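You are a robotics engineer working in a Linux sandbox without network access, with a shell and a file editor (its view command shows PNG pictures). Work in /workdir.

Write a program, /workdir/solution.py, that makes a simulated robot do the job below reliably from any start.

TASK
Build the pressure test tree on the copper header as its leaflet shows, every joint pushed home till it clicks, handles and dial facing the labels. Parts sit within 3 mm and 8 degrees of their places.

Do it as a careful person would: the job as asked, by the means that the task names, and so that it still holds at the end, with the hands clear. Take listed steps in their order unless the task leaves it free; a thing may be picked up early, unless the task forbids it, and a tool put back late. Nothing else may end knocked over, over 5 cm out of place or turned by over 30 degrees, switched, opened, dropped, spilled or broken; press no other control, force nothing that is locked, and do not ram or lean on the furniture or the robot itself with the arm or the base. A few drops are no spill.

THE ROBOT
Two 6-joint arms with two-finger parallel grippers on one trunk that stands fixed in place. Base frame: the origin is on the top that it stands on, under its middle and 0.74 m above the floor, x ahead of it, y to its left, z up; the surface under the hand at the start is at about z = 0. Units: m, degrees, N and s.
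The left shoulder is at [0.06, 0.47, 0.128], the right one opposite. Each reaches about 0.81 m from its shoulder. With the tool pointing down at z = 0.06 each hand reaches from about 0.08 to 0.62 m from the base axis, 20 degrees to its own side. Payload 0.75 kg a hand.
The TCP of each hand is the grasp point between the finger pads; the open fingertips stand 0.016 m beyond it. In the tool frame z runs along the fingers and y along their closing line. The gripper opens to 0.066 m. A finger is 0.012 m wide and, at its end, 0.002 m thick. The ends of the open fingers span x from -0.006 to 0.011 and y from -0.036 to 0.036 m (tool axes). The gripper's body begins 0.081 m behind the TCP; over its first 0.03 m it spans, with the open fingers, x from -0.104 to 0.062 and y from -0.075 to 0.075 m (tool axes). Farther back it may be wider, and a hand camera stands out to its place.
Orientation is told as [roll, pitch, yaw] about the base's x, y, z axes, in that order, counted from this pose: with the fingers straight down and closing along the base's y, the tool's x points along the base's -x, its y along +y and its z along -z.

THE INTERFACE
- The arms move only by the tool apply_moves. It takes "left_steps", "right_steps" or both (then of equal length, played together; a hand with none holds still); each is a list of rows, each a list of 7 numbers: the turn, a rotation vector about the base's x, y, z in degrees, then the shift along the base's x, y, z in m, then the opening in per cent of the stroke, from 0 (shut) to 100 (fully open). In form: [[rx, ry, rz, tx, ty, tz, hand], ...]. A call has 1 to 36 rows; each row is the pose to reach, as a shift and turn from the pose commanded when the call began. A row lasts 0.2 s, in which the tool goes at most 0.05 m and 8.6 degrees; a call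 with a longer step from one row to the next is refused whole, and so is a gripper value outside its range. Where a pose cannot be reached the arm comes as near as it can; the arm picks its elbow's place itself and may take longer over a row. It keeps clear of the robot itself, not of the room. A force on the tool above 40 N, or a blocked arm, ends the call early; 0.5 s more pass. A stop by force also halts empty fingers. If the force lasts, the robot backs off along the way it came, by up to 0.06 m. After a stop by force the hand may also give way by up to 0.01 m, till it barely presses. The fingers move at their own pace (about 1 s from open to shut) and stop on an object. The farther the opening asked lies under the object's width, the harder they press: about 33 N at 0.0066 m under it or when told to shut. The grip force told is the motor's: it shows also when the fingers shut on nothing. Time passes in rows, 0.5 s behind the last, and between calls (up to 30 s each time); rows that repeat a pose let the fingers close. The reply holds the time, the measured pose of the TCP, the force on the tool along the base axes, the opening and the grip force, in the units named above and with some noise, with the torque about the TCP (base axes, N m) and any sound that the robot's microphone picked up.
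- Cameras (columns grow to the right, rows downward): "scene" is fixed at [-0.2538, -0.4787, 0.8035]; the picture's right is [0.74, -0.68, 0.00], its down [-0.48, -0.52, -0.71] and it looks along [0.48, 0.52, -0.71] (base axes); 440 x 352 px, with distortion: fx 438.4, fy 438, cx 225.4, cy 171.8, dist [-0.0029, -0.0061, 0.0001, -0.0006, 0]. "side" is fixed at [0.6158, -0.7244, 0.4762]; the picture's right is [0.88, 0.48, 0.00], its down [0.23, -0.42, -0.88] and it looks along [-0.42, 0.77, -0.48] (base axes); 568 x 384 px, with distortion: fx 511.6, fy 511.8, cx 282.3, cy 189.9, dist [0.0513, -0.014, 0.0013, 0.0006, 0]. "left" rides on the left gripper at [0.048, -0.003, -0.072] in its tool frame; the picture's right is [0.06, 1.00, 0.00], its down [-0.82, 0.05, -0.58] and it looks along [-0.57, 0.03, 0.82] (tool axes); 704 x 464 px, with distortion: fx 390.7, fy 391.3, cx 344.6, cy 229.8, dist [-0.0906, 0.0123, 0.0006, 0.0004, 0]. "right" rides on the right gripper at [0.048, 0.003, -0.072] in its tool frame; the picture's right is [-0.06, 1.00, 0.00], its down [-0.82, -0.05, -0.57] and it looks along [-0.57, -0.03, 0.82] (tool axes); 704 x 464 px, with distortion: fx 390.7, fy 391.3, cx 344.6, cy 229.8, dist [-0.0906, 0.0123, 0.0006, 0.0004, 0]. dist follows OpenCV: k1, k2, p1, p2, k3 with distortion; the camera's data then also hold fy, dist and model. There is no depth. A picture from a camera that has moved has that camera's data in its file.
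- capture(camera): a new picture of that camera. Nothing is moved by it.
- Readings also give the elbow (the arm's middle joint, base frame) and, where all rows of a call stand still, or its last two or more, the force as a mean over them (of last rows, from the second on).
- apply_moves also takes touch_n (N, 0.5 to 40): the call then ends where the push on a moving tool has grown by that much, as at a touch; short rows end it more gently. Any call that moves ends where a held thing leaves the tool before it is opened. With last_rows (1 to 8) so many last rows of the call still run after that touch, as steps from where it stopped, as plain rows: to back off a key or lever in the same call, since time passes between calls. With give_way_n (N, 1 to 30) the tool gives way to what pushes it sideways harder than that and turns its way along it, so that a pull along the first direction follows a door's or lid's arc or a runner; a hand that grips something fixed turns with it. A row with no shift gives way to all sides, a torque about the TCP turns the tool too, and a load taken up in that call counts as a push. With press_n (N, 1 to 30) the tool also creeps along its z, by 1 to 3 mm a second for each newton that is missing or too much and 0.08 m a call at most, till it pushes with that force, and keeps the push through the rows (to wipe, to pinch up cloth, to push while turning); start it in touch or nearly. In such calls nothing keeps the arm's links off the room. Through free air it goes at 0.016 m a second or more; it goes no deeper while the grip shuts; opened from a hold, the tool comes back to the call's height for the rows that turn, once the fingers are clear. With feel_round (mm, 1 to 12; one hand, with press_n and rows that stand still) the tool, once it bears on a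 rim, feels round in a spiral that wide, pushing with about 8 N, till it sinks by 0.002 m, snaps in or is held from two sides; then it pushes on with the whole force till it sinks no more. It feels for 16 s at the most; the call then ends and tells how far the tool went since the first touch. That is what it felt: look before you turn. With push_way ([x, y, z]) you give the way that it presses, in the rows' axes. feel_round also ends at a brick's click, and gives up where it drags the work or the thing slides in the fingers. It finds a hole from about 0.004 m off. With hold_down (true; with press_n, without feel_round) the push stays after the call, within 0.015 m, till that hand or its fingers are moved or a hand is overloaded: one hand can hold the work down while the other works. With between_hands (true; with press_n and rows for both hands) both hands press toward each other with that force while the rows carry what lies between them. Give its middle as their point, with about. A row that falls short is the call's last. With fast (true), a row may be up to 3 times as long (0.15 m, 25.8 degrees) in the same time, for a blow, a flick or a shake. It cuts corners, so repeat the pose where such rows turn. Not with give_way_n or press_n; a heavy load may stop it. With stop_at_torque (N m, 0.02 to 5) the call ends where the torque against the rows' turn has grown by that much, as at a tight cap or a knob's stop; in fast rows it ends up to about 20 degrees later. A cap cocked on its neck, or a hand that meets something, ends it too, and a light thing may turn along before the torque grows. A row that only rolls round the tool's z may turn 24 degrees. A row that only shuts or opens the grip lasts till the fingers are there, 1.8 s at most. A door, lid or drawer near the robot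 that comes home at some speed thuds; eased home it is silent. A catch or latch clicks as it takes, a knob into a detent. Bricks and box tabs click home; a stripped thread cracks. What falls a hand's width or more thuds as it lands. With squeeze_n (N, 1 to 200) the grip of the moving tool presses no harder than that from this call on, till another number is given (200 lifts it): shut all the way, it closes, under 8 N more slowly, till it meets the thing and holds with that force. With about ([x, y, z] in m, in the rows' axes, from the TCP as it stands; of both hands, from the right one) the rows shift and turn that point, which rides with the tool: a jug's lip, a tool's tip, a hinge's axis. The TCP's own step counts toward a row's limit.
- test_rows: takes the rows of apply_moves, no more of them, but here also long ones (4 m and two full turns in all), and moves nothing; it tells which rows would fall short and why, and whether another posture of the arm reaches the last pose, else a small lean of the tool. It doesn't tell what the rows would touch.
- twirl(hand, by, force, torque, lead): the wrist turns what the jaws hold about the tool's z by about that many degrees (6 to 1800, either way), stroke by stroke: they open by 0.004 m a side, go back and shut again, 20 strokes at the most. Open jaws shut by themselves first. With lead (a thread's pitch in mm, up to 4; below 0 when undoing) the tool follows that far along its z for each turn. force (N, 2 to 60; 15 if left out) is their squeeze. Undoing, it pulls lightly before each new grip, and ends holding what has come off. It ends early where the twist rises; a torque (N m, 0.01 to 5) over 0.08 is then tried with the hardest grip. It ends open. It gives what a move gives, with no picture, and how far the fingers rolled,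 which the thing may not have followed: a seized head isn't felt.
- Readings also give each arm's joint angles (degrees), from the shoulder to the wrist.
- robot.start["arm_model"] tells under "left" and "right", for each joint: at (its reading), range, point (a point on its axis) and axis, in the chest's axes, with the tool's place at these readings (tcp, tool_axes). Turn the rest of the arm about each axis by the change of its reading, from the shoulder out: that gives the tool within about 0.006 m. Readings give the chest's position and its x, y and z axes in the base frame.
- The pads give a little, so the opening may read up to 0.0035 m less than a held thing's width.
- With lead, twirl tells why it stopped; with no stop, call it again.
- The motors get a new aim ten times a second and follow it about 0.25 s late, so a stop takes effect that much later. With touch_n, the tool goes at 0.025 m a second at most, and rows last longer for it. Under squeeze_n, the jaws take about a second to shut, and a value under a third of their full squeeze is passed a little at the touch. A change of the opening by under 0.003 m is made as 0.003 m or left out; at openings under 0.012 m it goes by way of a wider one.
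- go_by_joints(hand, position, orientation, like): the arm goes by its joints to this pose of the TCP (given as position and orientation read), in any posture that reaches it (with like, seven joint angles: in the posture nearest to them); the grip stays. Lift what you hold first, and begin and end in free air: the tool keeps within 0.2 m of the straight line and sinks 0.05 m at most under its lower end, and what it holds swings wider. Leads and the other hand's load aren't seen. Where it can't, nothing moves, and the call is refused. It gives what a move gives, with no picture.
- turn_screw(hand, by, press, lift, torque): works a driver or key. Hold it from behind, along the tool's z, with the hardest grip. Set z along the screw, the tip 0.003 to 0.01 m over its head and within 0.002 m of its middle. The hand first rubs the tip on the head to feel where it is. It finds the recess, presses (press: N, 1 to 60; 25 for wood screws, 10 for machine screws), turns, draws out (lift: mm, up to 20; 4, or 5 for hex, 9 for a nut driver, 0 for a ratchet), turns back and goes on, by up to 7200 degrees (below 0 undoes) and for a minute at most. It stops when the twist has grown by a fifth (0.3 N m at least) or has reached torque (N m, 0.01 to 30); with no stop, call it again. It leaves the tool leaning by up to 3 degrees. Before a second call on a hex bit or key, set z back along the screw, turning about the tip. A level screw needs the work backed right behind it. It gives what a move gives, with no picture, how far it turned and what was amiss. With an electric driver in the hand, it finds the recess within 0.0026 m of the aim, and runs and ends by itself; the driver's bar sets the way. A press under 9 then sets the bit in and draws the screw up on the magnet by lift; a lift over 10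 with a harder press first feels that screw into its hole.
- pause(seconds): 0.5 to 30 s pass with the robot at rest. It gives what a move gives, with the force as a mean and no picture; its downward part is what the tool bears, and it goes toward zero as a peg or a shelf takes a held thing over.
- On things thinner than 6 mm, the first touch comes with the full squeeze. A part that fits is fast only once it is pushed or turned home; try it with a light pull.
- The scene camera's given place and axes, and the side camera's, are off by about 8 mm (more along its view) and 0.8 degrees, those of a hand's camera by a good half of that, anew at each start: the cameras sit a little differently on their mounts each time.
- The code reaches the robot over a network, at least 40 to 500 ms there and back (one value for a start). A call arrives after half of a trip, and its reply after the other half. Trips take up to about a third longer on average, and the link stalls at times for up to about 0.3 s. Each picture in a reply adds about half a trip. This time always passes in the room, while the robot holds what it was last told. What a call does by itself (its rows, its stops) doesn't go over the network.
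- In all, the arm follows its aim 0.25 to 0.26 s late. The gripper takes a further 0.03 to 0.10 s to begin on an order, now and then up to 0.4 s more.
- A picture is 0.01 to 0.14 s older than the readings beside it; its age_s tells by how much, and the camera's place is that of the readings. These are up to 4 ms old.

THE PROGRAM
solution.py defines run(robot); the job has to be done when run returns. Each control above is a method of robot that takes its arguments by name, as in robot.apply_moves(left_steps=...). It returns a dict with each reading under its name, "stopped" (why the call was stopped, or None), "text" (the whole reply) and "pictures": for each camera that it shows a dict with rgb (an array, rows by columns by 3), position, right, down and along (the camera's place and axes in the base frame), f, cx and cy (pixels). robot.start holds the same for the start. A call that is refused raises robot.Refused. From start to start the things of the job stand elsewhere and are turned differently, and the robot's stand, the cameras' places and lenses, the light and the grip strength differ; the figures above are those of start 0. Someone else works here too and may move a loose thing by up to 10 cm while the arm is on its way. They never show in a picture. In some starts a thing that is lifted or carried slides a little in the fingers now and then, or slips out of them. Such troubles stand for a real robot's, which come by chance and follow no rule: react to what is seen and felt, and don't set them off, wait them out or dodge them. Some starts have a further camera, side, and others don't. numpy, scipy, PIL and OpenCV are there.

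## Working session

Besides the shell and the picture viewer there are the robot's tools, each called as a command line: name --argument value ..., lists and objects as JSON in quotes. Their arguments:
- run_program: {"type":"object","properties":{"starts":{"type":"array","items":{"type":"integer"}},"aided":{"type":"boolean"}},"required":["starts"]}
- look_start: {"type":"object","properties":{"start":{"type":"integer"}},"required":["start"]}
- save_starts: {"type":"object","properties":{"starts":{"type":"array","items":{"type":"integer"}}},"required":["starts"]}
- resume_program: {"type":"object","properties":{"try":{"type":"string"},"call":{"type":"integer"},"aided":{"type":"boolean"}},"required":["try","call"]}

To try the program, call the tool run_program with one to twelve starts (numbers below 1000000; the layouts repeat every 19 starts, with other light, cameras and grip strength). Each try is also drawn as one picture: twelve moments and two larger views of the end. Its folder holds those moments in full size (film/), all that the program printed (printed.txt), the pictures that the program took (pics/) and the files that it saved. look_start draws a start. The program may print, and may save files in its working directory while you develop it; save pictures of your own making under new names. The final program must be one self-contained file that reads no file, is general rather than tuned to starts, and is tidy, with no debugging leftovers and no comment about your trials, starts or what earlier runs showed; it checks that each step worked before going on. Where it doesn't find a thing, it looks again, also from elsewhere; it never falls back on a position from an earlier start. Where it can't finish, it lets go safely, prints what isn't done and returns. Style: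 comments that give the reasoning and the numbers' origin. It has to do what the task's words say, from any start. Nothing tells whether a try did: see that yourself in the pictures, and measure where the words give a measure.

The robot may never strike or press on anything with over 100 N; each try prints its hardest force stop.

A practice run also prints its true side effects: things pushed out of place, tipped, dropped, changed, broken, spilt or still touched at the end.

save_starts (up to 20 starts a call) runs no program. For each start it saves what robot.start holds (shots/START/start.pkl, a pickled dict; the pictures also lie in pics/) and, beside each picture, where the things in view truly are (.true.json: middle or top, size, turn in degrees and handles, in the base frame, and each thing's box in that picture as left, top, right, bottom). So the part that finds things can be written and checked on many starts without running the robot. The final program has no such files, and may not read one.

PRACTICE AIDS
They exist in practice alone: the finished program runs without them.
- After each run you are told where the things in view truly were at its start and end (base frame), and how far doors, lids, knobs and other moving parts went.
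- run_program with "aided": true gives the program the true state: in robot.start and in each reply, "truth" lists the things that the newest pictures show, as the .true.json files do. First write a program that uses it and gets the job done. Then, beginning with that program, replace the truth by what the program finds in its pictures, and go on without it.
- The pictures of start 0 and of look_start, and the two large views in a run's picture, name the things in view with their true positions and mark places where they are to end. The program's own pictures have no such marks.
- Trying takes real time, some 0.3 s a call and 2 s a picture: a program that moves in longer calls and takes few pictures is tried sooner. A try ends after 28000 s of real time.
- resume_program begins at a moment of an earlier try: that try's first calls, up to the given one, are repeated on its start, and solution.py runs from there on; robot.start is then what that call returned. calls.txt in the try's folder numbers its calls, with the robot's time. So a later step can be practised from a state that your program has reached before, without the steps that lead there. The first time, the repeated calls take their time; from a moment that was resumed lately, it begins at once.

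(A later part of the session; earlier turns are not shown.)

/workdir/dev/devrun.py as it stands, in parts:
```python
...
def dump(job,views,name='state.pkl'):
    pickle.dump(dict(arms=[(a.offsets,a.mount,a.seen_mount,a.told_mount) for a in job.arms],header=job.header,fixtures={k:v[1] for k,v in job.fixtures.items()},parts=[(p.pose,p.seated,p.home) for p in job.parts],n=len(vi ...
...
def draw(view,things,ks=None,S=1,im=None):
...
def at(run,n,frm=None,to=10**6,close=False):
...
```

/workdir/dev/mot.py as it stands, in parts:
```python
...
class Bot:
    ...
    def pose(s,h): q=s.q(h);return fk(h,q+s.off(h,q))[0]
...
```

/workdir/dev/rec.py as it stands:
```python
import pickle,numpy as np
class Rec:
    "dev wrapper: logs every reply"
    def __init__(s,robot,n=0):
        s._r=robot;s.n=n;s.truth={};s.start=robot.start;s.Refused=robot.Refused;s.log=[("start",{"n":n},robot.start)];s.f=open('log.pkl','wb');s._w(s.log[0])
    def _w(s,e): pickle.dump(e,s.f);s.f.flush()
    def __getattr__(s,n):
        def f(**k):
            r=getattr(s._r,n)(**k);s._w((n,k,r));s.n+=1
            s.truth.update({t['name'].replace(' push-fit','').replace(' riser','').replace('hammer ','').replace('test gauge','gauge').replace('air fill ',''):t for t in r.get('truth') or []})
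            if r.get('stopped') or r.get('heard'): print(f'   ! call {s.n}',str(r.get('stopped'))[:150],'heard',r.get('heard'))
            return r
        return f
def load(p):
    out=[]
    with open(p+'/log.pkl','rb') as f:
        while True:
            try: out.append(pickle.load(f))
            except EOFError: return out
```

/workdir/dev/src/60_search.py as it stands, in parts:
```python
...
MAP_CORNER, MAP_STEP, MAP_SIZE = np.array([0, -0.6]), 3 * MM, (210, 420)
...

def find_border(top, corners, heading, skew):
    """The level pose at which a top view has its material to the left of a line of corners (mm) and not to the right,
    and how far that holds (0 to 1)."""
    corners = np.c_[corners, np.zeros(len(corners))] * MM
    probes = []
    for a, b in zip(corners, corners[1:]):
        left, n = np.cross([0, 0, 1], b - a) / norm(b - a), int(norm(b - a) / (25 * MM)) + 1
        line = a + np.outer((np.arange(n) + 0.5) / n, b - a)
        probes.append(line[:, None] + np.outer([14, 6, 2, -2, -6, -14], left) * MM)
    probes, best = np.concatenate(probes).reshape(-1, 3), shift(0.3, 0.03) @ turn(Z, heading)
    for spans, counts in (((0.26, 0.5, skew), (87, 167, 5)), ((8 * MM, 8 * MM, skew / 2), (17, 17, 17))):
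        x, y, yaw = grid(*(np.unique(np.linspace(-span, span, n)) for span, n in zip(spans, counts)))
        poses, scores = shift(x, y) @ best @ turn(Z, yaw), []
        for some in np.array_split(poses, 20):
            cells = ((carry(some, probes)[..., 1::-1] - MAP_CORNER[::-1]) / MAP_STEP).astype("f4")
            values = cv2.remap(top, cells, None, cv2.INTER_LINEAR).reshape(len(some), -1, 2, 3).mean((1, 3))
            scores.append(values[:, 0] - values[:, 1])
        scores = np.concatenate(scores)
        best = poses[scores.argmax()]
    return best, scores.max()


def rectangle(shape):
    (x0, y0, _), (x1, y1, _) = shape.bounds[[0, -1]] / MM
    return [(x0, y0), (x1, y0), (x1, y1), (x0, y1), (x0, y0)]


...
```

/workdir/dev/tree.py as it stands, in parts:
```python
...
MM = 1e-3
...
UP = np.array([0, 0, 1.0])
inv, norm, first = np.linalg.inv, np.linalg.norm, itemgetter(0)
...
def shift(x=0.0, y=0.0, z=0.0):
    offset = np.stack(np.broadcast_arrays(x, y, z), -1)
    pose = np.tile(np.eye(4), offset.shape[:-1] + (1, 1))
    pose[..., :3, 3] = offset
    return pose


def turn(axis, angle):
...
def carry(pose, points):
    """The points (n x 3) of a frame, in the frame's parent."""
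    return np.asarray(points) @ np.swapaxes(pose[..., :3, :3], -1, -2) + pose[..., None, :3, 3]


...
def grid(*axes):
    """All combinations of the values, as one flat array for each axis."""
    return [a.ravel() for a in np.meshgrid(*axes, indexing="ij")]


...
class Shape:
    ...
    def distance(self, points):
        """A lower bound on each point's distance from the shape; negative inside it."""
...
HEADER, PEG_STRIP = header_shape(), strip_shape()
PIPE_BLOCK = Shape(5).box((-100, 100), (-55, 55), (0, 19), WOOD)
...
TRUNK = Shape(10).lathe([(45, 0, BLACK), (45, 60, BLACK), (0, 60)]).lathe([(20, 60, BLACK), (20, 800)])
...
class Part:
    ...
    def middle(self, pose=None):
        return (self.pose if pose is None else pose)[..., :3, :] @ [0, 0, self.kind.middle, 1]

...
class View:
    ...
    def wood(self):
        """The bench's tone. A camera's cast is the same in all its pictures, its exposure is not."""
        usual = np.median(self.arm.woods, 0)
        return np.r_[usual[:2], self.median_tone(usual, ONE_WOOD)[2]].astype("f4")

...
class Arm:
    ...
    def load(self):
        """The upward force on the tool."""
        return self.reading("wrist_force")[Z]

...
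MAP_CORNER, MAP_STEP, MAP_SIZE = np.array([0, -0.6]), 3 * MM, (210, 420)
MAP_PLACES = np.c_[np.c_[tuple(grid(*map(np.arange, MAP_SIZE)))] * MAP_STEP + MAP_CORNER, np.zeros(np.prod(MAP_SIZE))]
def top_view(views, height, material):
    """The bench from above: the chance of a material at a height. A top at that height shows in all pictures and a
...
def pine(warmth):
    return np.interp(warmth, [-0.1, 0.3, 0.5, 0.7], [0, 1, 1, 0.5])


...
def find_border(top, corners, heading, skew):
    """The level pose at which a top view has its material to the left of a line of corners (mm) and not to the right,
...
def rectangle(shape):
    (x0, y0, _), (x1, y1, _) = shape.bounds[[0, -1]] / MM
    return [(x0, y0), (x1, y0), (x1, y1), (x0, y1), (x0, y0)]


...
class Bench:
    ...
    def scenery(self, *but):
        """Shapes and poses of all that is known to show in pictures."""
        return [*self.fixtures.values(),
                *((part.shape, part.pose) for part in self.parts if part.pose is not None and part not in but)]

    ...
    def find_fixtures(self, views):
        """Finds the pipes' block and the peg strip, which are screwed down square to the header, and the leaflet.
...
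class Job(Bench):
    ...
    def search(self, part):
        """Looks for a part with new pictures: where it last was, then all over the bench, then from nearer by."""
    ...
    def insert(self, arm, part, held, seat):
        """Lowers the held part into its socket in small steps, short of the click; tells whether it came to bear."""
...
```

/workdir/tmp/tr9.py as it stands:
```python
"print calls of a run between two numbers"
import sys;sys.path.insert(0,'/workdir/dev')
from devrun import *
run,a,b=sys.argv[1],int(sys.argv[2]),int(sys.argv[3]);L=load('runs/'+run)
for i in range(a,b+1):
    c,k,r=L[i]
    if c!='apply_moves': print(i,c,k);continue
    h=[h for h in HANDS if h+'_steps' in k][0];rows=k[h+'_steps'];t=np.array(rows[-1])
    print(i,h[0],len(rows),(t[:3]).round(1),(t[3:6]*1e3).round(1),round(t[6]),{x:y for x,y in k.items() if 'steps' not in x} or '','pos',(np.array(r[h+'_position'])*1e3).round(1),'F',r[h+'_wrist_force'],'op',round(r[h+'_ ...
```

```bash
cd /workdir; export OMP_NUM_THREADS=1 OPENBLAS_NUM_THREADS=1; python tmp/r1.py '040_*' | head -8; grep -h -c caught runs/040_*/log.txt | tr '\n' ' '; grep -n "^==\|touched\|^pick\|^drag\|truth\|grip\|^laid" runs/040_start63/log.txt | cut -c1-150 | awk '/touched/{f=1} {a[NR]=$0} f&&!p{for(i=NR-16;i<NR;i++)print a[i];p=1} f' | head -90; grep -n -B12 -A12 "pushed False" runs/040_start62/log.txt | cut -c1-200
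```

```text
bring 92 jump mean [ 0.   0.  -0.2] sd [0.5 0.4 0.7] max [2.6 1.7 3.2] lead mean [-0.  -0.6 -0.3] sd [1.3 1.4 4.9] corr [np.float64(0.5), np.float64(0.26), np.float64(0.28)] slope [np.float64(0.18), np.float64(0.06), np.float64(0.04)]
     040_start51 736 [-2.  0. 16.] [0. 0. 0.] 7 [ 0.8  1.6 -1.3]
     040_start60 128 [ 0. -0. -1.] [ 1. -1. -1.] 6 [1.4 0.6 2.6]
     040_start64 592 [-1. -2.  7.] [0. 0. 0.] 6 [ 0.7  1.3 -1.1]
     040_start64 521 [ 2. -0. -4.] [ 0.  0. -0.] 6 [-0.6 -1.5  0. ]
     040_start63 189 [0. 0. 0.] [ 0.  0. -0.] 6 [0.4 0.8 0.1]
     040_start58 637 [ 1. -1. -3.] [0. 0. 0.] 6 [0.1 1.  1.1]
lay 13 jump mean [ 0.3  0.4 -0.4] sd [1.7 0.9 0.5] max [3.1 2.6 1.3] lead mean [ -0.8  -1.4 -20.1] sd [2.2 3.5 6.2] corr [np.float64(-0.45), np.float64(-0.12), np.float64(0.31)] slope [np.float64(-0.35), np.float64(-0.06), np.float64(0.02)]
0 0 0 0 0 0 0 0 0 0 152:   truth ([0.293, 0.135, 0.132], -91.0, 0) seated True home True
153:== bring blue valve: call 432 t=823 cpu=76
154:pick blue valve left 0.55 [-3.8 -2.6 60.1] 60.00 [41.5 -7.3 150.2 39.4 51.4 46.8]
158:  grip 27.00 27.00
173:laid [150.0 160.0 17.0] [-0.2 -0.1 0.1 0.1 0.1 -2.6] [0.7 0.0 -0.3]
174:   truth ([0.135, 0.158, 0.018], 177.0, 90) seated False home False
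175:== search blue valve: call 484 t=918 cpu=86
176:   truth ([0.135, 0.158, 0.018], 177.0, 90) seated False home False
177:== bring blue valve: call 494 t=937 cpu=87
178:pick blue valve left 1.11 [-8.9 4.2 59.7] 75.00 [85.8 18.8 109.3 -14.3 68.0 3.7]
182:  grip 26.00 27.00
189:   truth ([0.294, 0.05, 0.147], -90.0, 1) seated True home False
190:== press blue valve: call 528 t=996 cpu=91
197:   truth ([0.293, 0.051, 0.132], -90.0, 1) seated True home True
198:== bring white valve: call 550 t=1031 cpu=91
199:pick white valve left 0.66 [-5.0 3.3 58.7] 75.00 [39.7 27.7 93.2 -9.4 69.0 -46.2]
202:  touched [-0.8 -0.6 13.2] [0.2 0.1 -0.2 0.6 -2.8 8.6]
203:   truth ([0.402, 0.251, 0.02], 179.0, 90) seated False home False
204:== bring white valve: call 563 t=1052 cpu=93
205:pick white valve left 0.74 [-6.3 4.2 52.9] 75.00 [39.1 26.9 94.1 -9.5 68.9 134.0]
208:  touched [-2.0 -0.1 18.8] [-0.2 -0.3 -0.4 0.8 -2.5 8.3]
209:   truth ([0.402, 0.251, 0.02], 179.0, 90) seated False home False
210:== bring white valve: call 577 t=1078 cpu=94
211:pick white valve left 1.84 [-5.0 -3.3 58.7] 75.00 [21.3 15.5 113.2 22.0 46.9 98.2]
214:  touched [-4.3 3.8 14.1] [-0.4 -0.3 -0.0 -0.1 2.8 8.8]
215:   truth ([0.401, 0.251, 0.02], -180.0, 90) seated False home False
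216:== bring white valve: call 590 t=1098 cpu=96
217:== drag white valve: call 590 t=1098 cpu=97
218:drag left 2.74 [0.0 20.0 0.0] 0.00
221:   truth ([0.4, 0.254, 0.02], -178.0, 90) seated False home False
222:   truth ([0.4, 0.254, 0.02], -178.0, 90) seated False home False
223:== search white valve: call 601 t=1144 cpu=120
224:   truth ([0.4, 0.254, 0.02], -178.0, 90) seated False home False
225:== bring white valve: call 610 t=1157 cpu=121
226:pick white valve left 1.98 [-8.4 5.1 59.7] 75.00 [44.0 22.5 102.7 -22.0 58.8 -27.6]
229:  touched [-6.0 0.2 16.9] [0.1 -0.2 -0.6 -2.6 -4.1 10.2]
230:   truth ([0.4, 0.254, 0.02], -178.0, 90) seated False home False
231:== bring white valve: call 622 t=1182 cpu=123
232:pick white valve left 2.25 [-5.3 -5.4 52.9] 75.00 [22.0 14.8 114.2 21.8 45.7 -77.8]
235:  touched [-9.9 9.3 26.2] [-0.1 0.0 -0.1 0.0 3.3 8.2]
236:   truth ([0.4, 0.254, 0.02], -178.0, 90) seated False home False
237:== bring white valve: call 636 t=1202 cpu=124
238:pick white valve left 2.22 [-9.8 5.8 53.9] 75.00 [43.3 21.0 104.5 -21.6 57.1 151.5]
241:  touched [-4.8 0.0 14.1] [0.0 -0.3 -0.2 -2.4 -2.8 9.9]
242:   truth ([0.4, 0.254, 0.02], -178.0, 90) seated False home False
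243:== bring white valve: call 649 t=1227 cpu=126
244:== drag white valve: call 649 t=1227 cpu=127
245:drag left 2.28 [-14.1 14.1 0.0] 0.00
248:   truth ([0.396, 0.297, 0.019], -158.0, 90) seated False home False
249:   truth ([0.396, 0.297, 0.019], -158.0, 90) seated False home False
250:== search white valve: call 659 t=1272 cpu=153
251:   truth ([0.396, 0.297, 0.019], -158.0, 90) seated False home False
252:== bring white valve: call 668 t=1287 cpu=153
253:pick white valve left 1.39 [-8.1 5.6 59.7] 75.00 [38.4 21.8 103.9 -19.7 62.5 -15.9]
256:  touched [-4.9 0.7 13.7] [-0.2 0.0 -0.5 -1.5 -4.3 10.5]
257:   truth ([0.396, 0.297, 0.019], -158.0, 90) seated False home False
258:== bring white valve: call 680 t=1310 cpu=155
259:pick white valve left 1.84 [-9.4 6.5 53.9] 75.00 [37.9 20.8 105.2 -19.7 62.1 164.3]
262:  touched [-2.7 -0.4 15.0] [0.3 0.0 -0.5 -1.3 -3.8 9.9]
263:   truth ([0.396, 0.297, 0.019], -158.0, 90) seated False home False
264:== bring white valve: call 693 t=1335 cpu=157
265:pick white valve left 1.91 [-3.9 -4.6 58.7] 75.00 [16.7 8.4 124.1 21.3 38.8 115.7]
269:  grip 25.60 27.00
287:laid [130.0 160.0 17.0] [-0.0 0.1 0.1 0.1 -0.4 -4.2] [0.8 -0.2 0.3]
288:   truth ([0.121, 0.168, 0.017], 120.0, 90) seated False home False
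289:== search white valve: call 747 t=1432 cpu=168
290:   truth ([0.121, 0.168, 0.017], 120.0, 90) seated False home False
291:== bring white valve: call 756 t=1445 cpu=170
292:pick white valve left 1.96 [-1.6 5.8 58.7] 75.00 [90.1 11.7 119.7 -13.0 57.8 -50.1]
296:  grip 25.60 27.00
303:   truth ([0.294, -0.04, 0.145], -46.0, 2) seated True home False
304:== twist white valve: call 794 t=1514 cpu=173
311:  grip 24.50 27.00
315:   truth ([0.292, -0.034, 0.141], -89.0, 3) seated True home False
316:== press white valve: call 815 t=1553 cpu=175
323:   truth ([0.293, -0.036, 0.132], -89.0, 2) seated True home True
324:== bring arrestor: call 836 t=1586 cpu=176
325:pick arrestor right 0.27 [-5.9 -0.7 56.7] 75.00 [31.3 3.0 132.2 11.3 31.6 154.2]
330:  grip 24.70 26.10
337:   truth ([0.3, 0.135, 0.196], -125.0, 0) seated True home False
338:== square_up red valve: call 881 t=1659 cpu=177
345:   truth ([0.293, 0.135, 0.132], -91.0, 0) seated True home True
346:== press arrestor: call 890 t=1687 cpu=180
353:   truth ([0.3, 0.135, 0.195], -126.0, 0) seated True home True
354:== bring gauge: call 909 t=1722 cpu=180
355:pick gauge right 2.10 [11.0 -0.0 69.0] 90.00 [39.0 -2.6 136.5 0.7 48.0 123.4]
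359:  grip 50.90 51.00
366:   truth ([0.299, 0.051, 0.193], -137.0, 1) seated True home False
367:== twist gauge: call 952 t=1793 cpu=182
374:  grip 21.30 22.00
148-  at grasp [-0.1 -0.2 -0.2 -0.4 0.2 -0.1] [0.8 -0.6 0.4]
149-  grip 28.80 27.00
150-  twisted [1.1 0.1 -0.3 -2.5 -0.9 -4.7] [1.2 0.6 -3.8]
151-  sight blue valve [1.2 -2.8 -1.9 -1.2 0.3 -0.5] 0.77 245 0.67
152-  socket [-0.8 -0.1 12.6] -1.92 4.64
153-   truth ([0.292, -0.001, 0.141], -91.0, 4) seated True home False
154-== press blue valve: call 443 t=822 cpu=71
155-press left 16.00
156-  sight blue valve [0.4 0.7 0.8 1.5 0.2 -0.1] 0.67 136 0.52
157-  socket [0.7 0.2 12.5] -1.12 4.09
158-  over top [-0.2 -0.1 -0.0 0.6 0.1 -3.7] [1.1 -3.3 0.2]
159-   ! call 466 stopped in row 3 (left hand): the force on the tool passed its limit at 42 N (the readings are from after the stop); the commanded pose is now the mea heard None
160:pushed False (-1 2 7|-4.8 1.9 -7.5) (-0 -2 17|-3.3 1.8 -9.4) (0 1 24|-2.9 1.4 -9.5) (-2 3 28|-3.0 2.1 -9.8) (-3 5 33|-3.0 2.8 -9.9) (1 -4 1|-2.4 2.5 -10.5)
161-   truth ([0.293, 0.001, 0.14], -92.0, 2) seated False home False
162-== search blue valve: call 469 t=862 cpu=72
163-  sight blue valve [-1.9 -1.3 -2.0 0.2 -0.0 1.9] 0.77 1211 0.68
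164-  sight blue valve [-1.9 -1.3 -2.0 0.2 -0.0 -4.1] 0.77 1211 0.68
165-  sight blue valve [-1.9 -1.3 -2.0 0.2 -0.0 7.9] 0.77 1211 0.68
166-  sight blue valve [-2.2 -0.7 27.9 0.2 -0.0 1.9] 0.77 1215 0.68
167-  sight blue valve [-1.6 -1.8 -31.9 0.2 -0.0 2.0] 0.77 1238 0.67
168-  sight blue valve [-2.2 -0.8 27.9 0.2 -0.0 -4.1] 0.77 1215 0.68
169-   truth ([0.293, 0.001, 0.14], -92.0, 2) seated True home False
170-== press blue valve: call 479 t=890 cpu=75
171-press right 16.00
172-  sight blue valve [0.2 -0.1 0.6 0.6 0.3 -0.0] 0.72 164 0.62
```

```bash
cd /workdir; export OMP_NUM_THREADS=1 OPENBLAS_NUM_THREADS=1; sed -n 198,215p runs/040_start63/log.txt | cut -c1-160; python tmp/tr9.py 040_start63 550 564; cat > tmp/v1.py <<'EOF'
import sys;sys.path.insert(0,'/workdir/dev')
from devrun import *
job,views,truth=at('040_start63',563,frm=550,to=590)
p=job.parts[5];print(p.pose.round(3),p.middle()/MM,job.header[:3,3]/MM,truth['white valve'])
ims=[draw(v,[(p.shape,p.pose)]+job.scenery(p),[0]) for v in views[:4]]
cv2.imwrite('tmp/m.png',np.vstack([np.hstack(ims[:2]),np.hstack(ims[2:4])]))
EOF
python tmp/v1.py
```

```text
== bring white valve: call 550 t=1031 cpu=91
pick white valve left 0.66 [-5.0 3.3 58.7] 75.00 [39.7 27.7 93.2 -9.4 69.0 -46.2]
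  sight white valve [0.8 -0.0 0.9 -1.5 0.8 0.1] 0.98 194 0.92
  sight white valve [-0.6 -0.0 -0.2 0.1 -0.2 -0.2] 0.94 169 0.88
  touched [-0.8 -0.6 13.2] [0.2 0.1 -0.2 0.6 -2.8 8.6]
   truth ([0.402, 0.251, 0.02], 179.0, 90) seated False home False
== bring white valve: call 563 t=1052 cpu=93
pick white valve left 0.74 [-6.3 4.2 52.9] 75.00 [39.1 26.9 94.1 -9.5 68.9 134.0]
  sight white valve [-0.8 0.1 -0.1 0.9 0.4 -0.9] 0.89 313 0.84
  sight white valve [0.5 -0.1 -0.1 0.3 -0.1 1.1] 0.89 243 0.83
  touched [-2.0 -0.1 18.8] [-0.2 -0.3 -0.4 0.8 -2.5 8.3]
   truth ([0.402, 0.251, 0.02], 179.0, 90) seated False home False
== bring white valve: call 577 t=1078 cpu=94
pick white valve left 1.84 [-5.0 -3.3 58.7] 75.00 [21.3 15.5 113.2 22.0 46.9 98.2]
  sight white valve [-0.5 -0.1 -0.3 -0.3 -1.0 -0.2] 0.91 205 0.87
  sight white valve [0.3 0.2 0.3 0.4 0.4 0.1] 0.96 160 0.93
  touched [-4.3 3.8 14.1] [-0.4 -0.3 -0.0 -0.1 2.8 8.8]
   truth ([0.401, 0.251, 0.02], -180.0, 90) seated False home False
550 l 3 [ 0.6  0.3 -0.3] [ 1.2 -0.8 11.8] 0  pos [295.1  47.8 259.4] F [-1.0, 2.6, -1.7] op 0.0  
551 l 1 [0. 0. 0.] [0. 0. 0.] 100  pos [295.1  47.6 259.5] F [-1.1, 1.4, -0.1] op 65.5  
552 l 13 [ 21.4   4.3 -29.9] [ 105.   163.6 -184.2] 100  pos [399.6 211.5  81.2] F [0.3, -0.1, -0.6] op 65.5  
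553 capture {'camera': 'left'}
554 l 1 [0. 0. 0.] [0. 0. 0.] 64  pos [399.6 211.5  80.3] F [0.3, 0.3, 0.4] op 41.4  
555 l 4 [ 0.5 -0.3  0.3] [  0.    5.1 -20.9] 64  pos [399.1 215.   59.8] F [-0.2, 0.2, 0.6] op 41.4  
556 l 3 [ 0.3 -0.1  0.2] [  0.4   4.7 -14.1] 64  pos [399.1 220.4  46.4] F [1.0, -0.8, 1.3] op 41.4  
557 capture {'camera': 'left'}
558 l 3 [ 0.2 -0.   0.1] [  0.3   2.6 -10.7] 64  pos [399.  223.1  35. ] F [0.9, -1.5, 0.8] op 41.4  
559 l 3 [ 0.2 -0.   0.1] [ 0.4  1.9 -7. ] 64  pos [399.9 224.5  28.5] F [-0.4, -0.4, 1.2] op 41.4  
560 l 3 [-0.2 -0.2  0.2] [-0.2  1.8 -5.4] 64  pos [400.2 225.1  25.9] F [-0.8, -0.6, 13.2] op 41.8  
561 l 3 [-0.1 -0.1  0.1] [-0.  -1.1  4.2] 64  pos [400.  225.1  26. ] F [-0.7, -0.6, 6.3] op 41.4  
562 l 4 [-0.1  0.   0.1] [ 0.1 -4.9 17.6] 64  pos [398.  226.6  30.9] F [0.3, -0.6, -1.6] op 41.4  
563 l 6 [-1.2 -0.9 -0.8] [  2.1 -15.4  44.4] 64  pos [400.2 209.2  73.9] F [0.4, -0.1, -1.4] op 41.4  
564 l 1 [0. 0. 0.] [0. 0. 0.] 100  pos [400.3 207.9  76.6] F [-0.1, 0.4, -1.6] op 65.9  
[[ 0.56  0.83 -0.    0.4 ]
 [ 0.   -0.01 -1.    0.29]
 [-0.83  0.56 -0.01  0.01]
 [ 0.    0.    0.    1.  ]] [403.77 255.5   14.87] [300.29  53.55   0.  ] {'name': 'white push-fit valve', 'centre': [0.401, 0.251, 0.02], 'size': [0.042, 0.043, 0.07], 'yaw': -180.0, 'tilt': 90, 'foot_top_z': [-0.01, 0.05]}
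```

View /workdir/tmp/m.png

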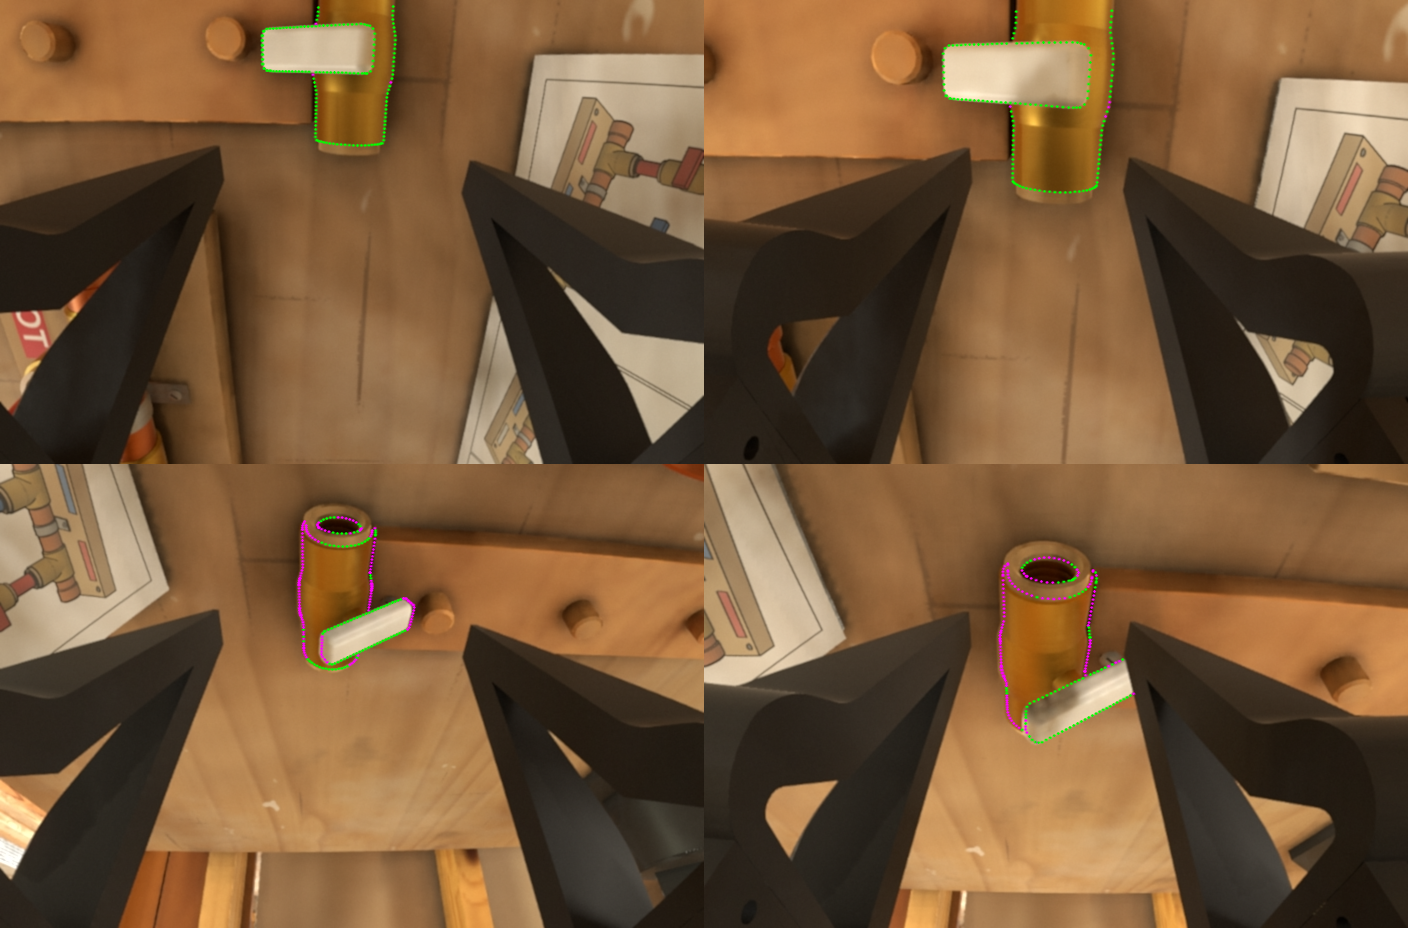

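```bash
cd /workdir; export OMP_NUM_THREADS=1 OPENBLAS_NUM_THREADS=1; grep -n -A6 "^PEG_STRIP\|^PIPE_BLOCK\|^BLOCK_HOLES" dev/src/20_shapes.py | cut -c1-160; cat > tmp/v2.py <<'EOF'
import sys,glob,os,re;sys.path.insert(0,'/workdir/dev')
from devrun import *
for d in sorted(sum((glob.glob('runs/'+p) for p in sys.argv[1:]),[])):
    run=os.path.basename(d);n=int(re.search(r'== prepared: call (\d+)',open(d+'/log.txt').read())[1])
    class U(pickle.Unpickler):
        def persistent_load(s,k): return None if k=='robot' else getattr(tree,k)
    job=U(open(f'{d}/ck_{n}.pkl','rb')).load()
    print(run,(job.header[:2,3]/MM).round(),{k:((inv(job.header)@v[1])[:2,3]/MM).round().tolist() for k,v in job.fixtures.items() if k in('block','strip')})
EOF
python tmp/v2.py '040_*' '039_*' '034_*'
```

```text
167:PIPE_BLOCK = Shape(5).box((-100, 100), (-55, 55), (0, 19), WOOD)
168:BLOCK_HOLES = shift(*grid([-70 * MM, 0, 70 * MM], [32.7 * MM, -32.7 * MM]))
169-LEAFLET_WIDTH, LEAFLET_TOP = 420, (179, 265)        # an easel: its face leans back from the origin to this x and z
170-LEAFLET = Shape(15).hull([(x, s * LEAFLET_WIDTH / 2, z) for x, z in ((0, 0), LEAFLET_TOP, (193, 0)) for s in (-1, 1)],
171-                         WHITE)
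172-TRUNK = Shape(10).lathe([(45, 0, BLACK), (45, 60, BLACK), (0, 60)]).lathe([(20, 60, BLACK), (20, 800)])
173-for foot in (60, 470, 0), (60, -470, 0):            # the arms stand on these
174-    TRUNK.lathe([(105, 0, BLACK), (105, 12, BLACK), (0, 12)], at=foot)
034_start36 [298. 100.] {'block': [-9.0, -225.0], 'strip': [-9.0, 203.0]}
034_start37 [303. -51.] {'block': [-10.0, -225.0], 'strip': [-10.0, 203.0]}
034_start38 [301.  -0.] {'block': [-10.0, -225.0], 'strip': [-10.0, 203.0]}
034_start39 [303.  95.] {'block': [-10.0, -225.0], 'strip': [-10.0, 202.0]}
034_start40 [300. 203.] {'block': [-10.0, -225.0], 'strip': [-10.0, 199.0]}
034_start41 [303.  54.] {'block': [-10.0, -225.0], 'strip': [-10.0, 276.0]}
034_start42 [296. -50.] {'block': [-10.0, -225.0], 'strip': [-10.0, 203.0]}
034_start43 [300.  -2.] {'block': [-10.0, -225.0], 'strip': [-10.0, 200.0]}
034_start44 [302.  54.] {'block': [-10.0, -224.0], 'strip': [-10.0, 199.0]}
034_start45 [300.  99.] {'block': [-10.0, -225.0], 'strip': [-10.0, 198.0]}
034_start46 [309. 102.] {'block': [-10.0, -225.0], 'strip': [-10.0, 202.0]}
034_start47 [300.  95.] {'block': [-10.0, -225.0], 'strip': [-10.0, 203.0]}
039_start41 [303.  54.] {'block': [-10.0, -224.0], 'strip': [-10.0, 203.0]}
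039_start42 [295. -50.] {'block': [-10.0, -225.0], 'strip': [-10.0, 204.0]}
039_start48 [298.  -2.] {'block': [-10.0, -225.0], 'strip': [-10.0, 204.0]}
039_start49 [294.  54.] {'block': [-10.0, -225.0], 'strip': [-10.0, 202.0]}
039_start50 [301.   2.] {'block': [-10.0, -225.0], 'strip': [-10.0, 201.0]}
039_start51 [295. 104.] {'block': [-10.0, -224.0], 'strip': [-10.0, 201.0]}
039_start52 [301. -55.] {'block': [-10.0, -225.0], 'strip': [-10.0, 201.0]}
039_start53 [302.  -4.] {'block': [-10.0, -225.0], 'strip': [-10.0, 202.0]}
039_start54 [298. -53.] {'block': [-10.0, -225.0], 'strip': [-10.0, 202.0]}
039_start55 [298. 101.] {'block': [-10.0, -225.0], 'strip': [-10.0, 201.0]}
039_start56 [302. -52.] {'block': [-10.0, -225.0], 'strip': [-10.0, 204.0]}
039_start57 [302.   1.] {'block': [-10.0, -225.0], 'strip': [-10.0, 202.0]}
040_start51 [295. 104.] {'block': [-10.0, -225.0], 'strip': [-10.0, 200.0]}
040_start56 [302. -52.] {'block': [-10.0, -225.0], 'strip': [-10.0, 203.0]}
040_start58 [303.  97.] {'block': [-10.0, -224.0], 'strip': [-10.0, 199.0]}
040_start59 [299. 203.] {'block': [-10.0, -225.0], 'strip': [-10.0, 198.0]}
040_start60 [301.  52.] {'block': [-9.0, -226.0], 'strip': [-9.0, 199.0]}
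040_start61 [297. -50.] {'block': [-10.0, -225.0], 'strip': [-10.0, 202.0]}
040_start62 [301.  -1.] {'block': [-11.0, -225.0], 'strip': [-11.0, 201.0]}
040_start63 [300.  54.] {'block': [-10.0, -159.0], 'strip': [-10.0, -163.0]}
040_start64 [302.  99.] {'block': [-10.0, -225.0], 'strip': [-10.0, 204.0]}
040_start65 [309. 100.] {'block': [-10.0, -225.0], 'strip': [-10.0, 201.0]}
```

```bash
cd /workdir; export OMP_NUM_THREADS=1 OPENBLAS_NUM_THREADS=1; grep -n -B2 -A3 "^PEG_STRIP\|PEG_STRIP =" dev/src/20_shapes.py | cut -c1-160; cat > tmp/v3.py <<'EOF'
import sys,glob,os,re;sys.path.insert(0,'/workdir/dev')
from devrun import *
fb=tree.find_border;C=[];T=[]
def spy(*a):
    r=fb(*a);C.append((round(float(r[1]),2),(r[0][:2,3]/MM).round()));T.append(a[0]);return r
tree.find_border=spy
run=sys.argv[1];d='runs/'+run
n=int(re.search(r'== prepared: call (\d+)',open(d+'/log.txt').read())[1])
job,views,truth=at(run,n,frm=0,to=n);views=views[2:]
for a in job.arms: a.woods=a.woods[-sum(v.arm is a for v in views)-1:]
job.fixtures={k:v for k,v in job.fixtures.items() if k in('trunk','header')};job.find_fixtures(views)
print(C,job.header[:2,3],[(v.arm.hand[0],v.wood.round(2)) for v in views])
ims=[cv2.resize((np.clip(t[::-1,::-1],0,1)*255).astype('u1'),None,fx=2,fy=2) for t in T[:2]]
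cv2.imwrite('tmp/m.png',np.vstack(ims))
EOF
python tmp/v3.py 040_start63
```

```text
164-
165-
166:HEADER, PEG_STRIP = header_shape(), strip_shape()
167-PIPE_BLOCK = Shape(5).box((-100, 100), (-55, 55), (0, 19), WOOD)
168-BLOCK_HOLES = shift(*grid([-70 * MM, 0, 70 * MM], [32.7 * MM, -32.7 * MM]))
169-LEAFLET_WIDTH, LEAFLET_TOP = 420, (179, 265)        # an easel: its face leans back from the origin to this x and z
[(0.18, array([283., 228.])), (0.16, array([ 308., -110.])), (0.79, array([481.,  61.]))] [0.3  0.05] [('l', array([ 0.72, -0.02,  5.21], dtype=float32)), ('l', array([ 0.72, -0.02,  5.23], dtype=float32)), ('l', array([ 0.72, -0.02,  5.22], dtype=float32)), ('l', array([ 0.72, -0.02,  5.25], dtype=float32)), ('l', array([ 0.72, -0.02,  5.14], dtype=float32)), ('l', array([ 0.72, -0.02,  5.15], dtype=float32)), ('l', array([ 0.72, -0.02,  5.26], dtype=float32)), ('l', array([ 0.72, -0.02,  5.15], dtype=float32)), ('l', array([ 0.72, -0.02,  5.07], dtype=float32)), ('l', array([ 0.72, -0.02,  5.14], dtype=float32)), ('r', array([ 0.64, -0.03,  5.26], dtype=float32)), ('r', array([ 0.64, -0.03,  5.36], dtype=float32)), ('r', array([ 0.64, -0.03,  5.36], dtype=float32)), ('r', array([ 0.64, -0.03,  5.29], dtype=float32)), ('r', array([ 0.64, -0.03,  5.24], dtype=float32)), ('r', array([ 0.64, -0.03,  5.34], dtype=float32)), ('r', array([ 0.64, -0.03,  5.3 ], dtype=float32)), ('r', array([ 0.64, -0.03,  5.33], dtype=float32)), ('l', array([ 0.72, -0.02,  5.07], dtype=float32)), ('l', array([ 0.72, -0.02,  5.16], dtype=float32)), ('l', array([ 0.72, -0.02,  5.12], dtype=float32)), ('l', array([ 0.72, -0.02,  5.11], dtype=float32)), ('l', array([ 0.72, -0.02,  5.15], dtype=float32)), ('l', array([ 0.72, -0.02,  5.19], dtype=float32)), ('l', array([ 0.72, -0.02,  5.18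], dtype=float32)), ('l', array([ 0.72, -0.02,  5.15], dtype=float32)), ('l', array([ 0.72, -0.02,  5.1 ], dtype=float32)), ('l', array([ 0.72, -0.02,  5.2 ], dtype=float32)), ('r', array([ 0.64, -0.03,  5.34], dtype=float32)), ('r', array([ 0.64, -0.03,  5.3 ], dtype=float32)), ('r', array([ 0.64, -0.03,  5.39], dtype=float32)), ('r', array([ 0.64, -0.03,  5.26], dtype=float32)), ('r', array([ 0.64, -0.03,  5.23], dtype=float32)), ('r', array([ 0.64, -0.03,  5.31], dtype=float32)), ('r', array([ 0.64, -0.03,  5.26], dtype=float32)), ('r', array([ 0.64, -0.03,  5.34], dtype=float32)), ('r', array([ 0.64, -0.03,  5.37], dtype=float32)), ('r', array([ 0.64, -0.03,  5.31], dtype=float32))]
```

View /workdir/tmp/m.png

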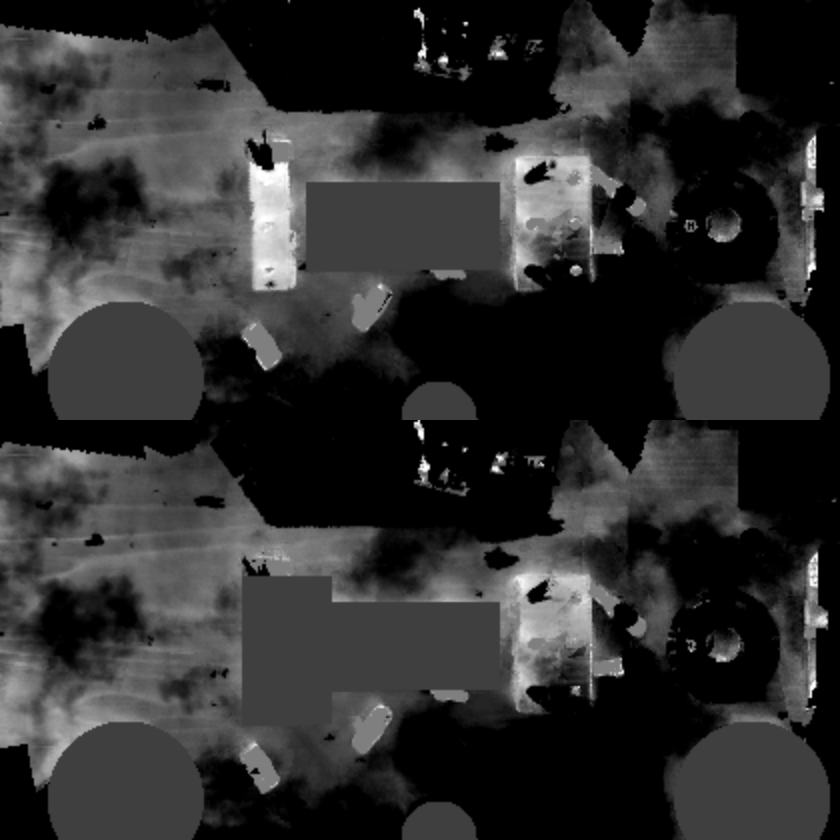

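```bash
cd /workdir; export OMP_NUM_THREADS=1 OPENBLAS_NUM_THREADS=1; cat > tmp/v4.py <<'EOF'
import sys,glob,os,re,time;sys.path.insert(0,'/workdir/dev')
from devrun import *
out={}
for d in sorted(sum((glob.glob('runs/'+p) for p in sys.argv[1:]),[])):
    run=os.path.basename(d)
    if not os.path.exists(d+'/log.pkl'): continue
    n=int(re.search(r'== prepared: call (\d+)',open(d+'/log.txt').read())[1])
    job,views,truth=at(run,n,frm=0,to=n);views=views[2:]
    for a in job.arms: a.woods=a.woods[-sum(v.arm is a for v in views)-1:]
    out[run]=(job.header,[top_view(views,s.hulls[0][2][:,Z].max(),pine) for s in (PIPE_BLOCK,PEG_STRIP)])
pickle.dump(out,open('tmp/tops.pkl','wb'))
EOF
time python tmp/v4.py '040_*' '039_*' '034_*'
cat > tmp/v5.py <<'EOF'
import sys,time;sys.path.insert(0,'/workdir/dev')
from devrun import *
for run,(H,tops) in pickle.load(open('tmp/tops.pkl','rb')).items():
    hd=np.arctan2(H[Y,X],H[X,X]);true=[(PIPE_BLOCK,H@shift(-.01,-.225)),(PEG_STRIP,H@shift(-.01,.202))];line=run
    for k,(shape,pose) in enumerate(true):
        for masks in ([],[true[1-k]],true):
            top=tops[k].copy()
            for s,p in [(HEADER,H),(TRUNK,np.eye(4))]+masks: top[s.distance(carry(inv(p),MAP_PLACES)).reshape(MAP_SIZE)<12*MM]=pine(0)
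            t=time.time();p,c=find_border(top,rectangle(shape),hd,0);e=norm((p-pose)[:2,3])/MM
            line+=f'  {c:.2f}({e:3.0f})'
        line+=' |'
    print(line,round(time.time()-t,1))
EOF
python tmp/v5.py
```

```text
034_start36  0.34(  2)  0.34(  2)  0.16(336) |  0.31(456)  0.26(  1)  0.14( 97) | 0.0
034_start37  0.39(  2)  0.39(  2)  0.11(239) |  0.36(  1)  0.36(  1)  0.12(622) | 0.0
034_start38  0.29(  0)  0.29(  0)  0.11( 18) |  0.37(  1)  0.37(  1)  0.10(361) | 0.0
034_start39  0.32(  2)  0.32(  2)  0.12(337) |  0.32(  1)  0.32(  1)  0.12(585) | 0.0
034_start40  0.39(  1)  0.39(  1)  0.11( 16) |  0.34(  2)  0.34(  2)  0.12(549) | 0.0
034_start41  0.24(  3)  0.24(  3)  0.14(342) |  0.30(  1)  0.30(  1)  0.13(113) | 0.0
034_start42  0.46(  1)  0.46(  1)  0.10( 18) |  0.39(  1)  0.39(  1)  0.10(232) | 0.0
034_start43  0.31(  2)  0.31(  2)  0.15(325) |  0.29(  2)  0.29(  2)  0.15(710) | 0.0
034_start44  0.38(  0)  0.38(  0)  0.12(714) |  0.34(  3)  0.34(  3)  0.10(332) | 0.0
034_start45  0.27(  2)  0.27(  2)  0.15(338) |  0.30(  5)  0.30(  5)  0.12(269) | 0.1
034_start46  0.36(  1)  0.36(  1)  0.13(492) |  0.35(  1)  0.35(  1)  0.16(567) | 0.1
034_start47  0.32(  1)  0.32(  1)  0.15(334) |  0.33(  1)  0.33(  1)  0.10( 84) | 0.0
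039_start41  0.22(  3)  0.22(  3)  0.13(341) |  0.32(  1)  0.32(  1)  0.12(311) | 0.1
039_start42  0.50(  1)  0.50(  1)  0.09(222) |  0.39(  2)  0.39(  2)  0.11(233) | 0.1
039_start48  0.45(  2)  0.45(  2)  0.10(723) |  0.35(458)  0.36(  2)  0.11(657) | 0.1
039_start49  0.23(  3)  0.23(  3)  0.12(728) |  0.34(  0)  0.34(  0)  0.11(110) | 0.1
039_start50  0.34(  1)  0.34(  1)  0.12(238) |  0.35(  0)  0.35(  0)  0.18(453) | 0.1
039_start51  0.26(  5)  0.26(  5)  0.11(344) |  0.35(  3)  0.35(  3)  0.12(251) | 0.0
039_start52  0.41(  2)  0.41(  2)  0.11( 61) |  0.36(  1)  0.36(  1)  0.11(378) | 0.0
039_start53  0.40(  1)  0.40(  1)  0.11(691) |  0.38(  0)  0.38(  0)  0.15(453) | 0.0
039_start54  0.34(  1)  0.34(  1)  0.12(726) |  0.34(  1)  0.34(  1)  0.11(365) | 0.1
039_start55  0.36(  2)  0.36(  2)  0.21(350) |  0.32(  1)  0.32(  1)  0.14(719) | 0.0
039_start56  0.38(  2)  0.38(  2)  0.10( 35) |  0.37(  2)  0.37(  2)  0.13(464) | 0.1
039_start57  0.41(  2)  0.41(  2)  0.10( 18) |  0.35(  2)  0.35(  2)  0.13(456) | 0.1
040_start51  0.33(  1)  0.33(  1)  0.12(345) |  0.32(  2)  0.32(  2)  0.14(241) | 0.0
040_start56  0.37(  1)  0.37(  1)  0.10(236) |  0.38(  2)  0.38(  2)  0.13(464) | 0.1
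040_start58  0.32(  2)  0.32(  2)  0.13(520) |  0.31(  3)  0.31(  3)  0.16(236) | 0.0
040_start59  0.34(  1)  0.34(  1)  0.11(344) |  0.27(  6)  0.27(  6)  0.12(773) | 0.0
040_start60  0.32(  1)  0.32(  1)  0.11(338) |  0.40(  3)  0.40(  3)  0.11( 87) | 0.0
040_start61  0.40(  1)  0.40(  1)  0.11(810) |  0.34(  1)  0.34(  1)  0.12(229) | 0.0
040_start62  0.39(  2)  0.39(  2)  0.13(724) |  0.35(  1)  0.35(  1)  0.14(243) | 0.0
040_start63  0.18(399)  0.15( 56)  0.11(714) |  0.36(  8)  0.36(  8)  0.10( 82) | 0.1
040_start64  0.24( 36)  0.24( 36)  0.18(345) |  0.33(  3)  0.33(  3)  0.13(459) | 0.0
040_start65  0.40(  1)  0.40(  1)  0.11(346) |  0.37(  1)  0.37(  1)  0.11(463) | 0.0
real	0m32.848s
user	0m30.944s
sys	0m1.783s
```

```bash
cd /workdir; export OMP_NUM_THREADS=1 OPENBLAS_NUM_THREADS=1; cat > tmp/e13.py <<'EOF'
import sys;sys.path.insert(0,'/workdir/tmp')
from ed import sub
s=open('/workdir/dev/src/60_search.py').read()
a=s.index('def find_border(');b=s.index('def rectangle(')
s=s[:a]+'''def border_contrast(top, corners, poses):
    """For each pose, how far (0 to 1) a top view has its material to the left of a line of corners (mm) and not to
    the right."""
    corners, probes = np.c_[corners, np.zeros(len(corners))] * MM, []
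    for a, b in zip(corners, corners[1:]):
        left, n = np.cross(UP, b - a) / norm(b - a), int(norm(b - a) / (25 * MM)) + 1
        line = a + np.outer((np.arange(n) + 0.5) / n, b - a)
        probes.append(line[:, None] + np.outer([14, 6, 2, -2, -6, -14], left) * MM)
    cells = (carry(poses, np.concatenate(probes).reshape(-1, 3))[..., 1::-1] - MAP_CORNER[::-1]) / MAP_STEP
    return cv2.remap(top, cells.astype("f4"), None, cv2.INTER_LINEAR).reshape(len(poses), -1, 2, 3).mean((1, 3)) @ [1, -1]


def find_border(top, corners, heading, skew):
    """The level pose on the bench with the most of that contrast, and how much it has."""
    best = shift(0.3, 0.03) @ turn(Z, heading)
    for spans, counts in (((0.26, 0.5, skew), (87, 167, 5)), ((8 * MM, 8 * MM, skew / 2), (17, 17, 17))):
        x, y, yaw = grid(*(np.unique(np.linspace(-span, span, n)) for span, n in zip(spans, counts)))
        poses = shift(x, y) @ best @ turn(Z, yaw)
        scores = np.concatenate([border_contrast(top, corners, some) for some in np.array_split(poses, 20)])
        best = poses[scores.argmax()]
    return best, scores.max()


'''+s[b:]
open('/workdir/dev/src/60_search.py','w').write(s)
EOF
python tmp/e13.py; sh dev/build.sh; cat > tmp/v6.py <<'EOF'
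import sys,time;sys.path.insert(0,'/workdir/dev')
from devrun import *
for run,(H,tops) in pickle.load(open('tmp/tops.pkl','rb')).items():
    top=tops[0].copy()
    for s,p in [(HEADER,H),(TRUNK,np.eye(4))]: top[s.distance(carry(inv(p),MAP_PLACES)).reshape(MAP_SIZE)<12*MM]=pine(0)
    print(run[4:],border_contrast(top,rectangle(PIPE_BLOCK),H@shift(-.01,np.array([-.225,-.1596]))).round(2),end='; ')
EOF
python tmp/v6.py; grep -n -A8 "def strip_shape" dev/src/20_shapes.py
```

```text
start36 [0.33 0.05]; start37 [0.37 0.08]; start38 [0.29 0.06]; start39 [0.31 0.03]; start40 [0.39 0.06]; start41 [0.22 0.06]; start42 [0.46 0.08]; start43 [0.3  0.07]; start44 [0.38 0.03]; start45 [0.26 0.02]; start46 [0.36 0.07]; start47 [0.32 0.05]; start41 [0.21 0.07]; start42 [0.49 0.09]; start48 [0.43 0.05]; start49 [0.2  0.05]; start50 [0.33 0.08]; start51 [0.24 0.03]; start52 [0.41 0.03]; start53 [0.4  0.06]; start54 [0.34 0.07]; start55 [0.34 0.05]; start56 [0.36 0.09]; start57 [0.4  0.05]; start51 [0.32 0.05]; start56 [0.37 0.08]; start58 [0.32 0.06]; start59 [0.34 0.05]; start60 [0.31 0.06]; start61 [0.4  0.04]; start62 [0.37 0.09]; start63 [0.11 0.03]; start64 [0.23 0.03]; start65 [0.38 0.05]; 159:def strip_shape():
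160-    shape = Shape(5).box((-100, 100), (-30, 30), (0, 11.7), WOOD)
161-    for x in (-70, 0, 70):
162-        shape.lathe([(7, 11.7, WOOD), (7, 28, WOOD), (0, 28)], at=(x, 0, 0))
163-    return shape
164-
165-
166-HEADER, PEG_STRIP = header_shape(), strip_shape()
167-PIPE_BLOCK = Shape(5).box((-100, 100), (-55, 55), (0, 19), WOOD)
```

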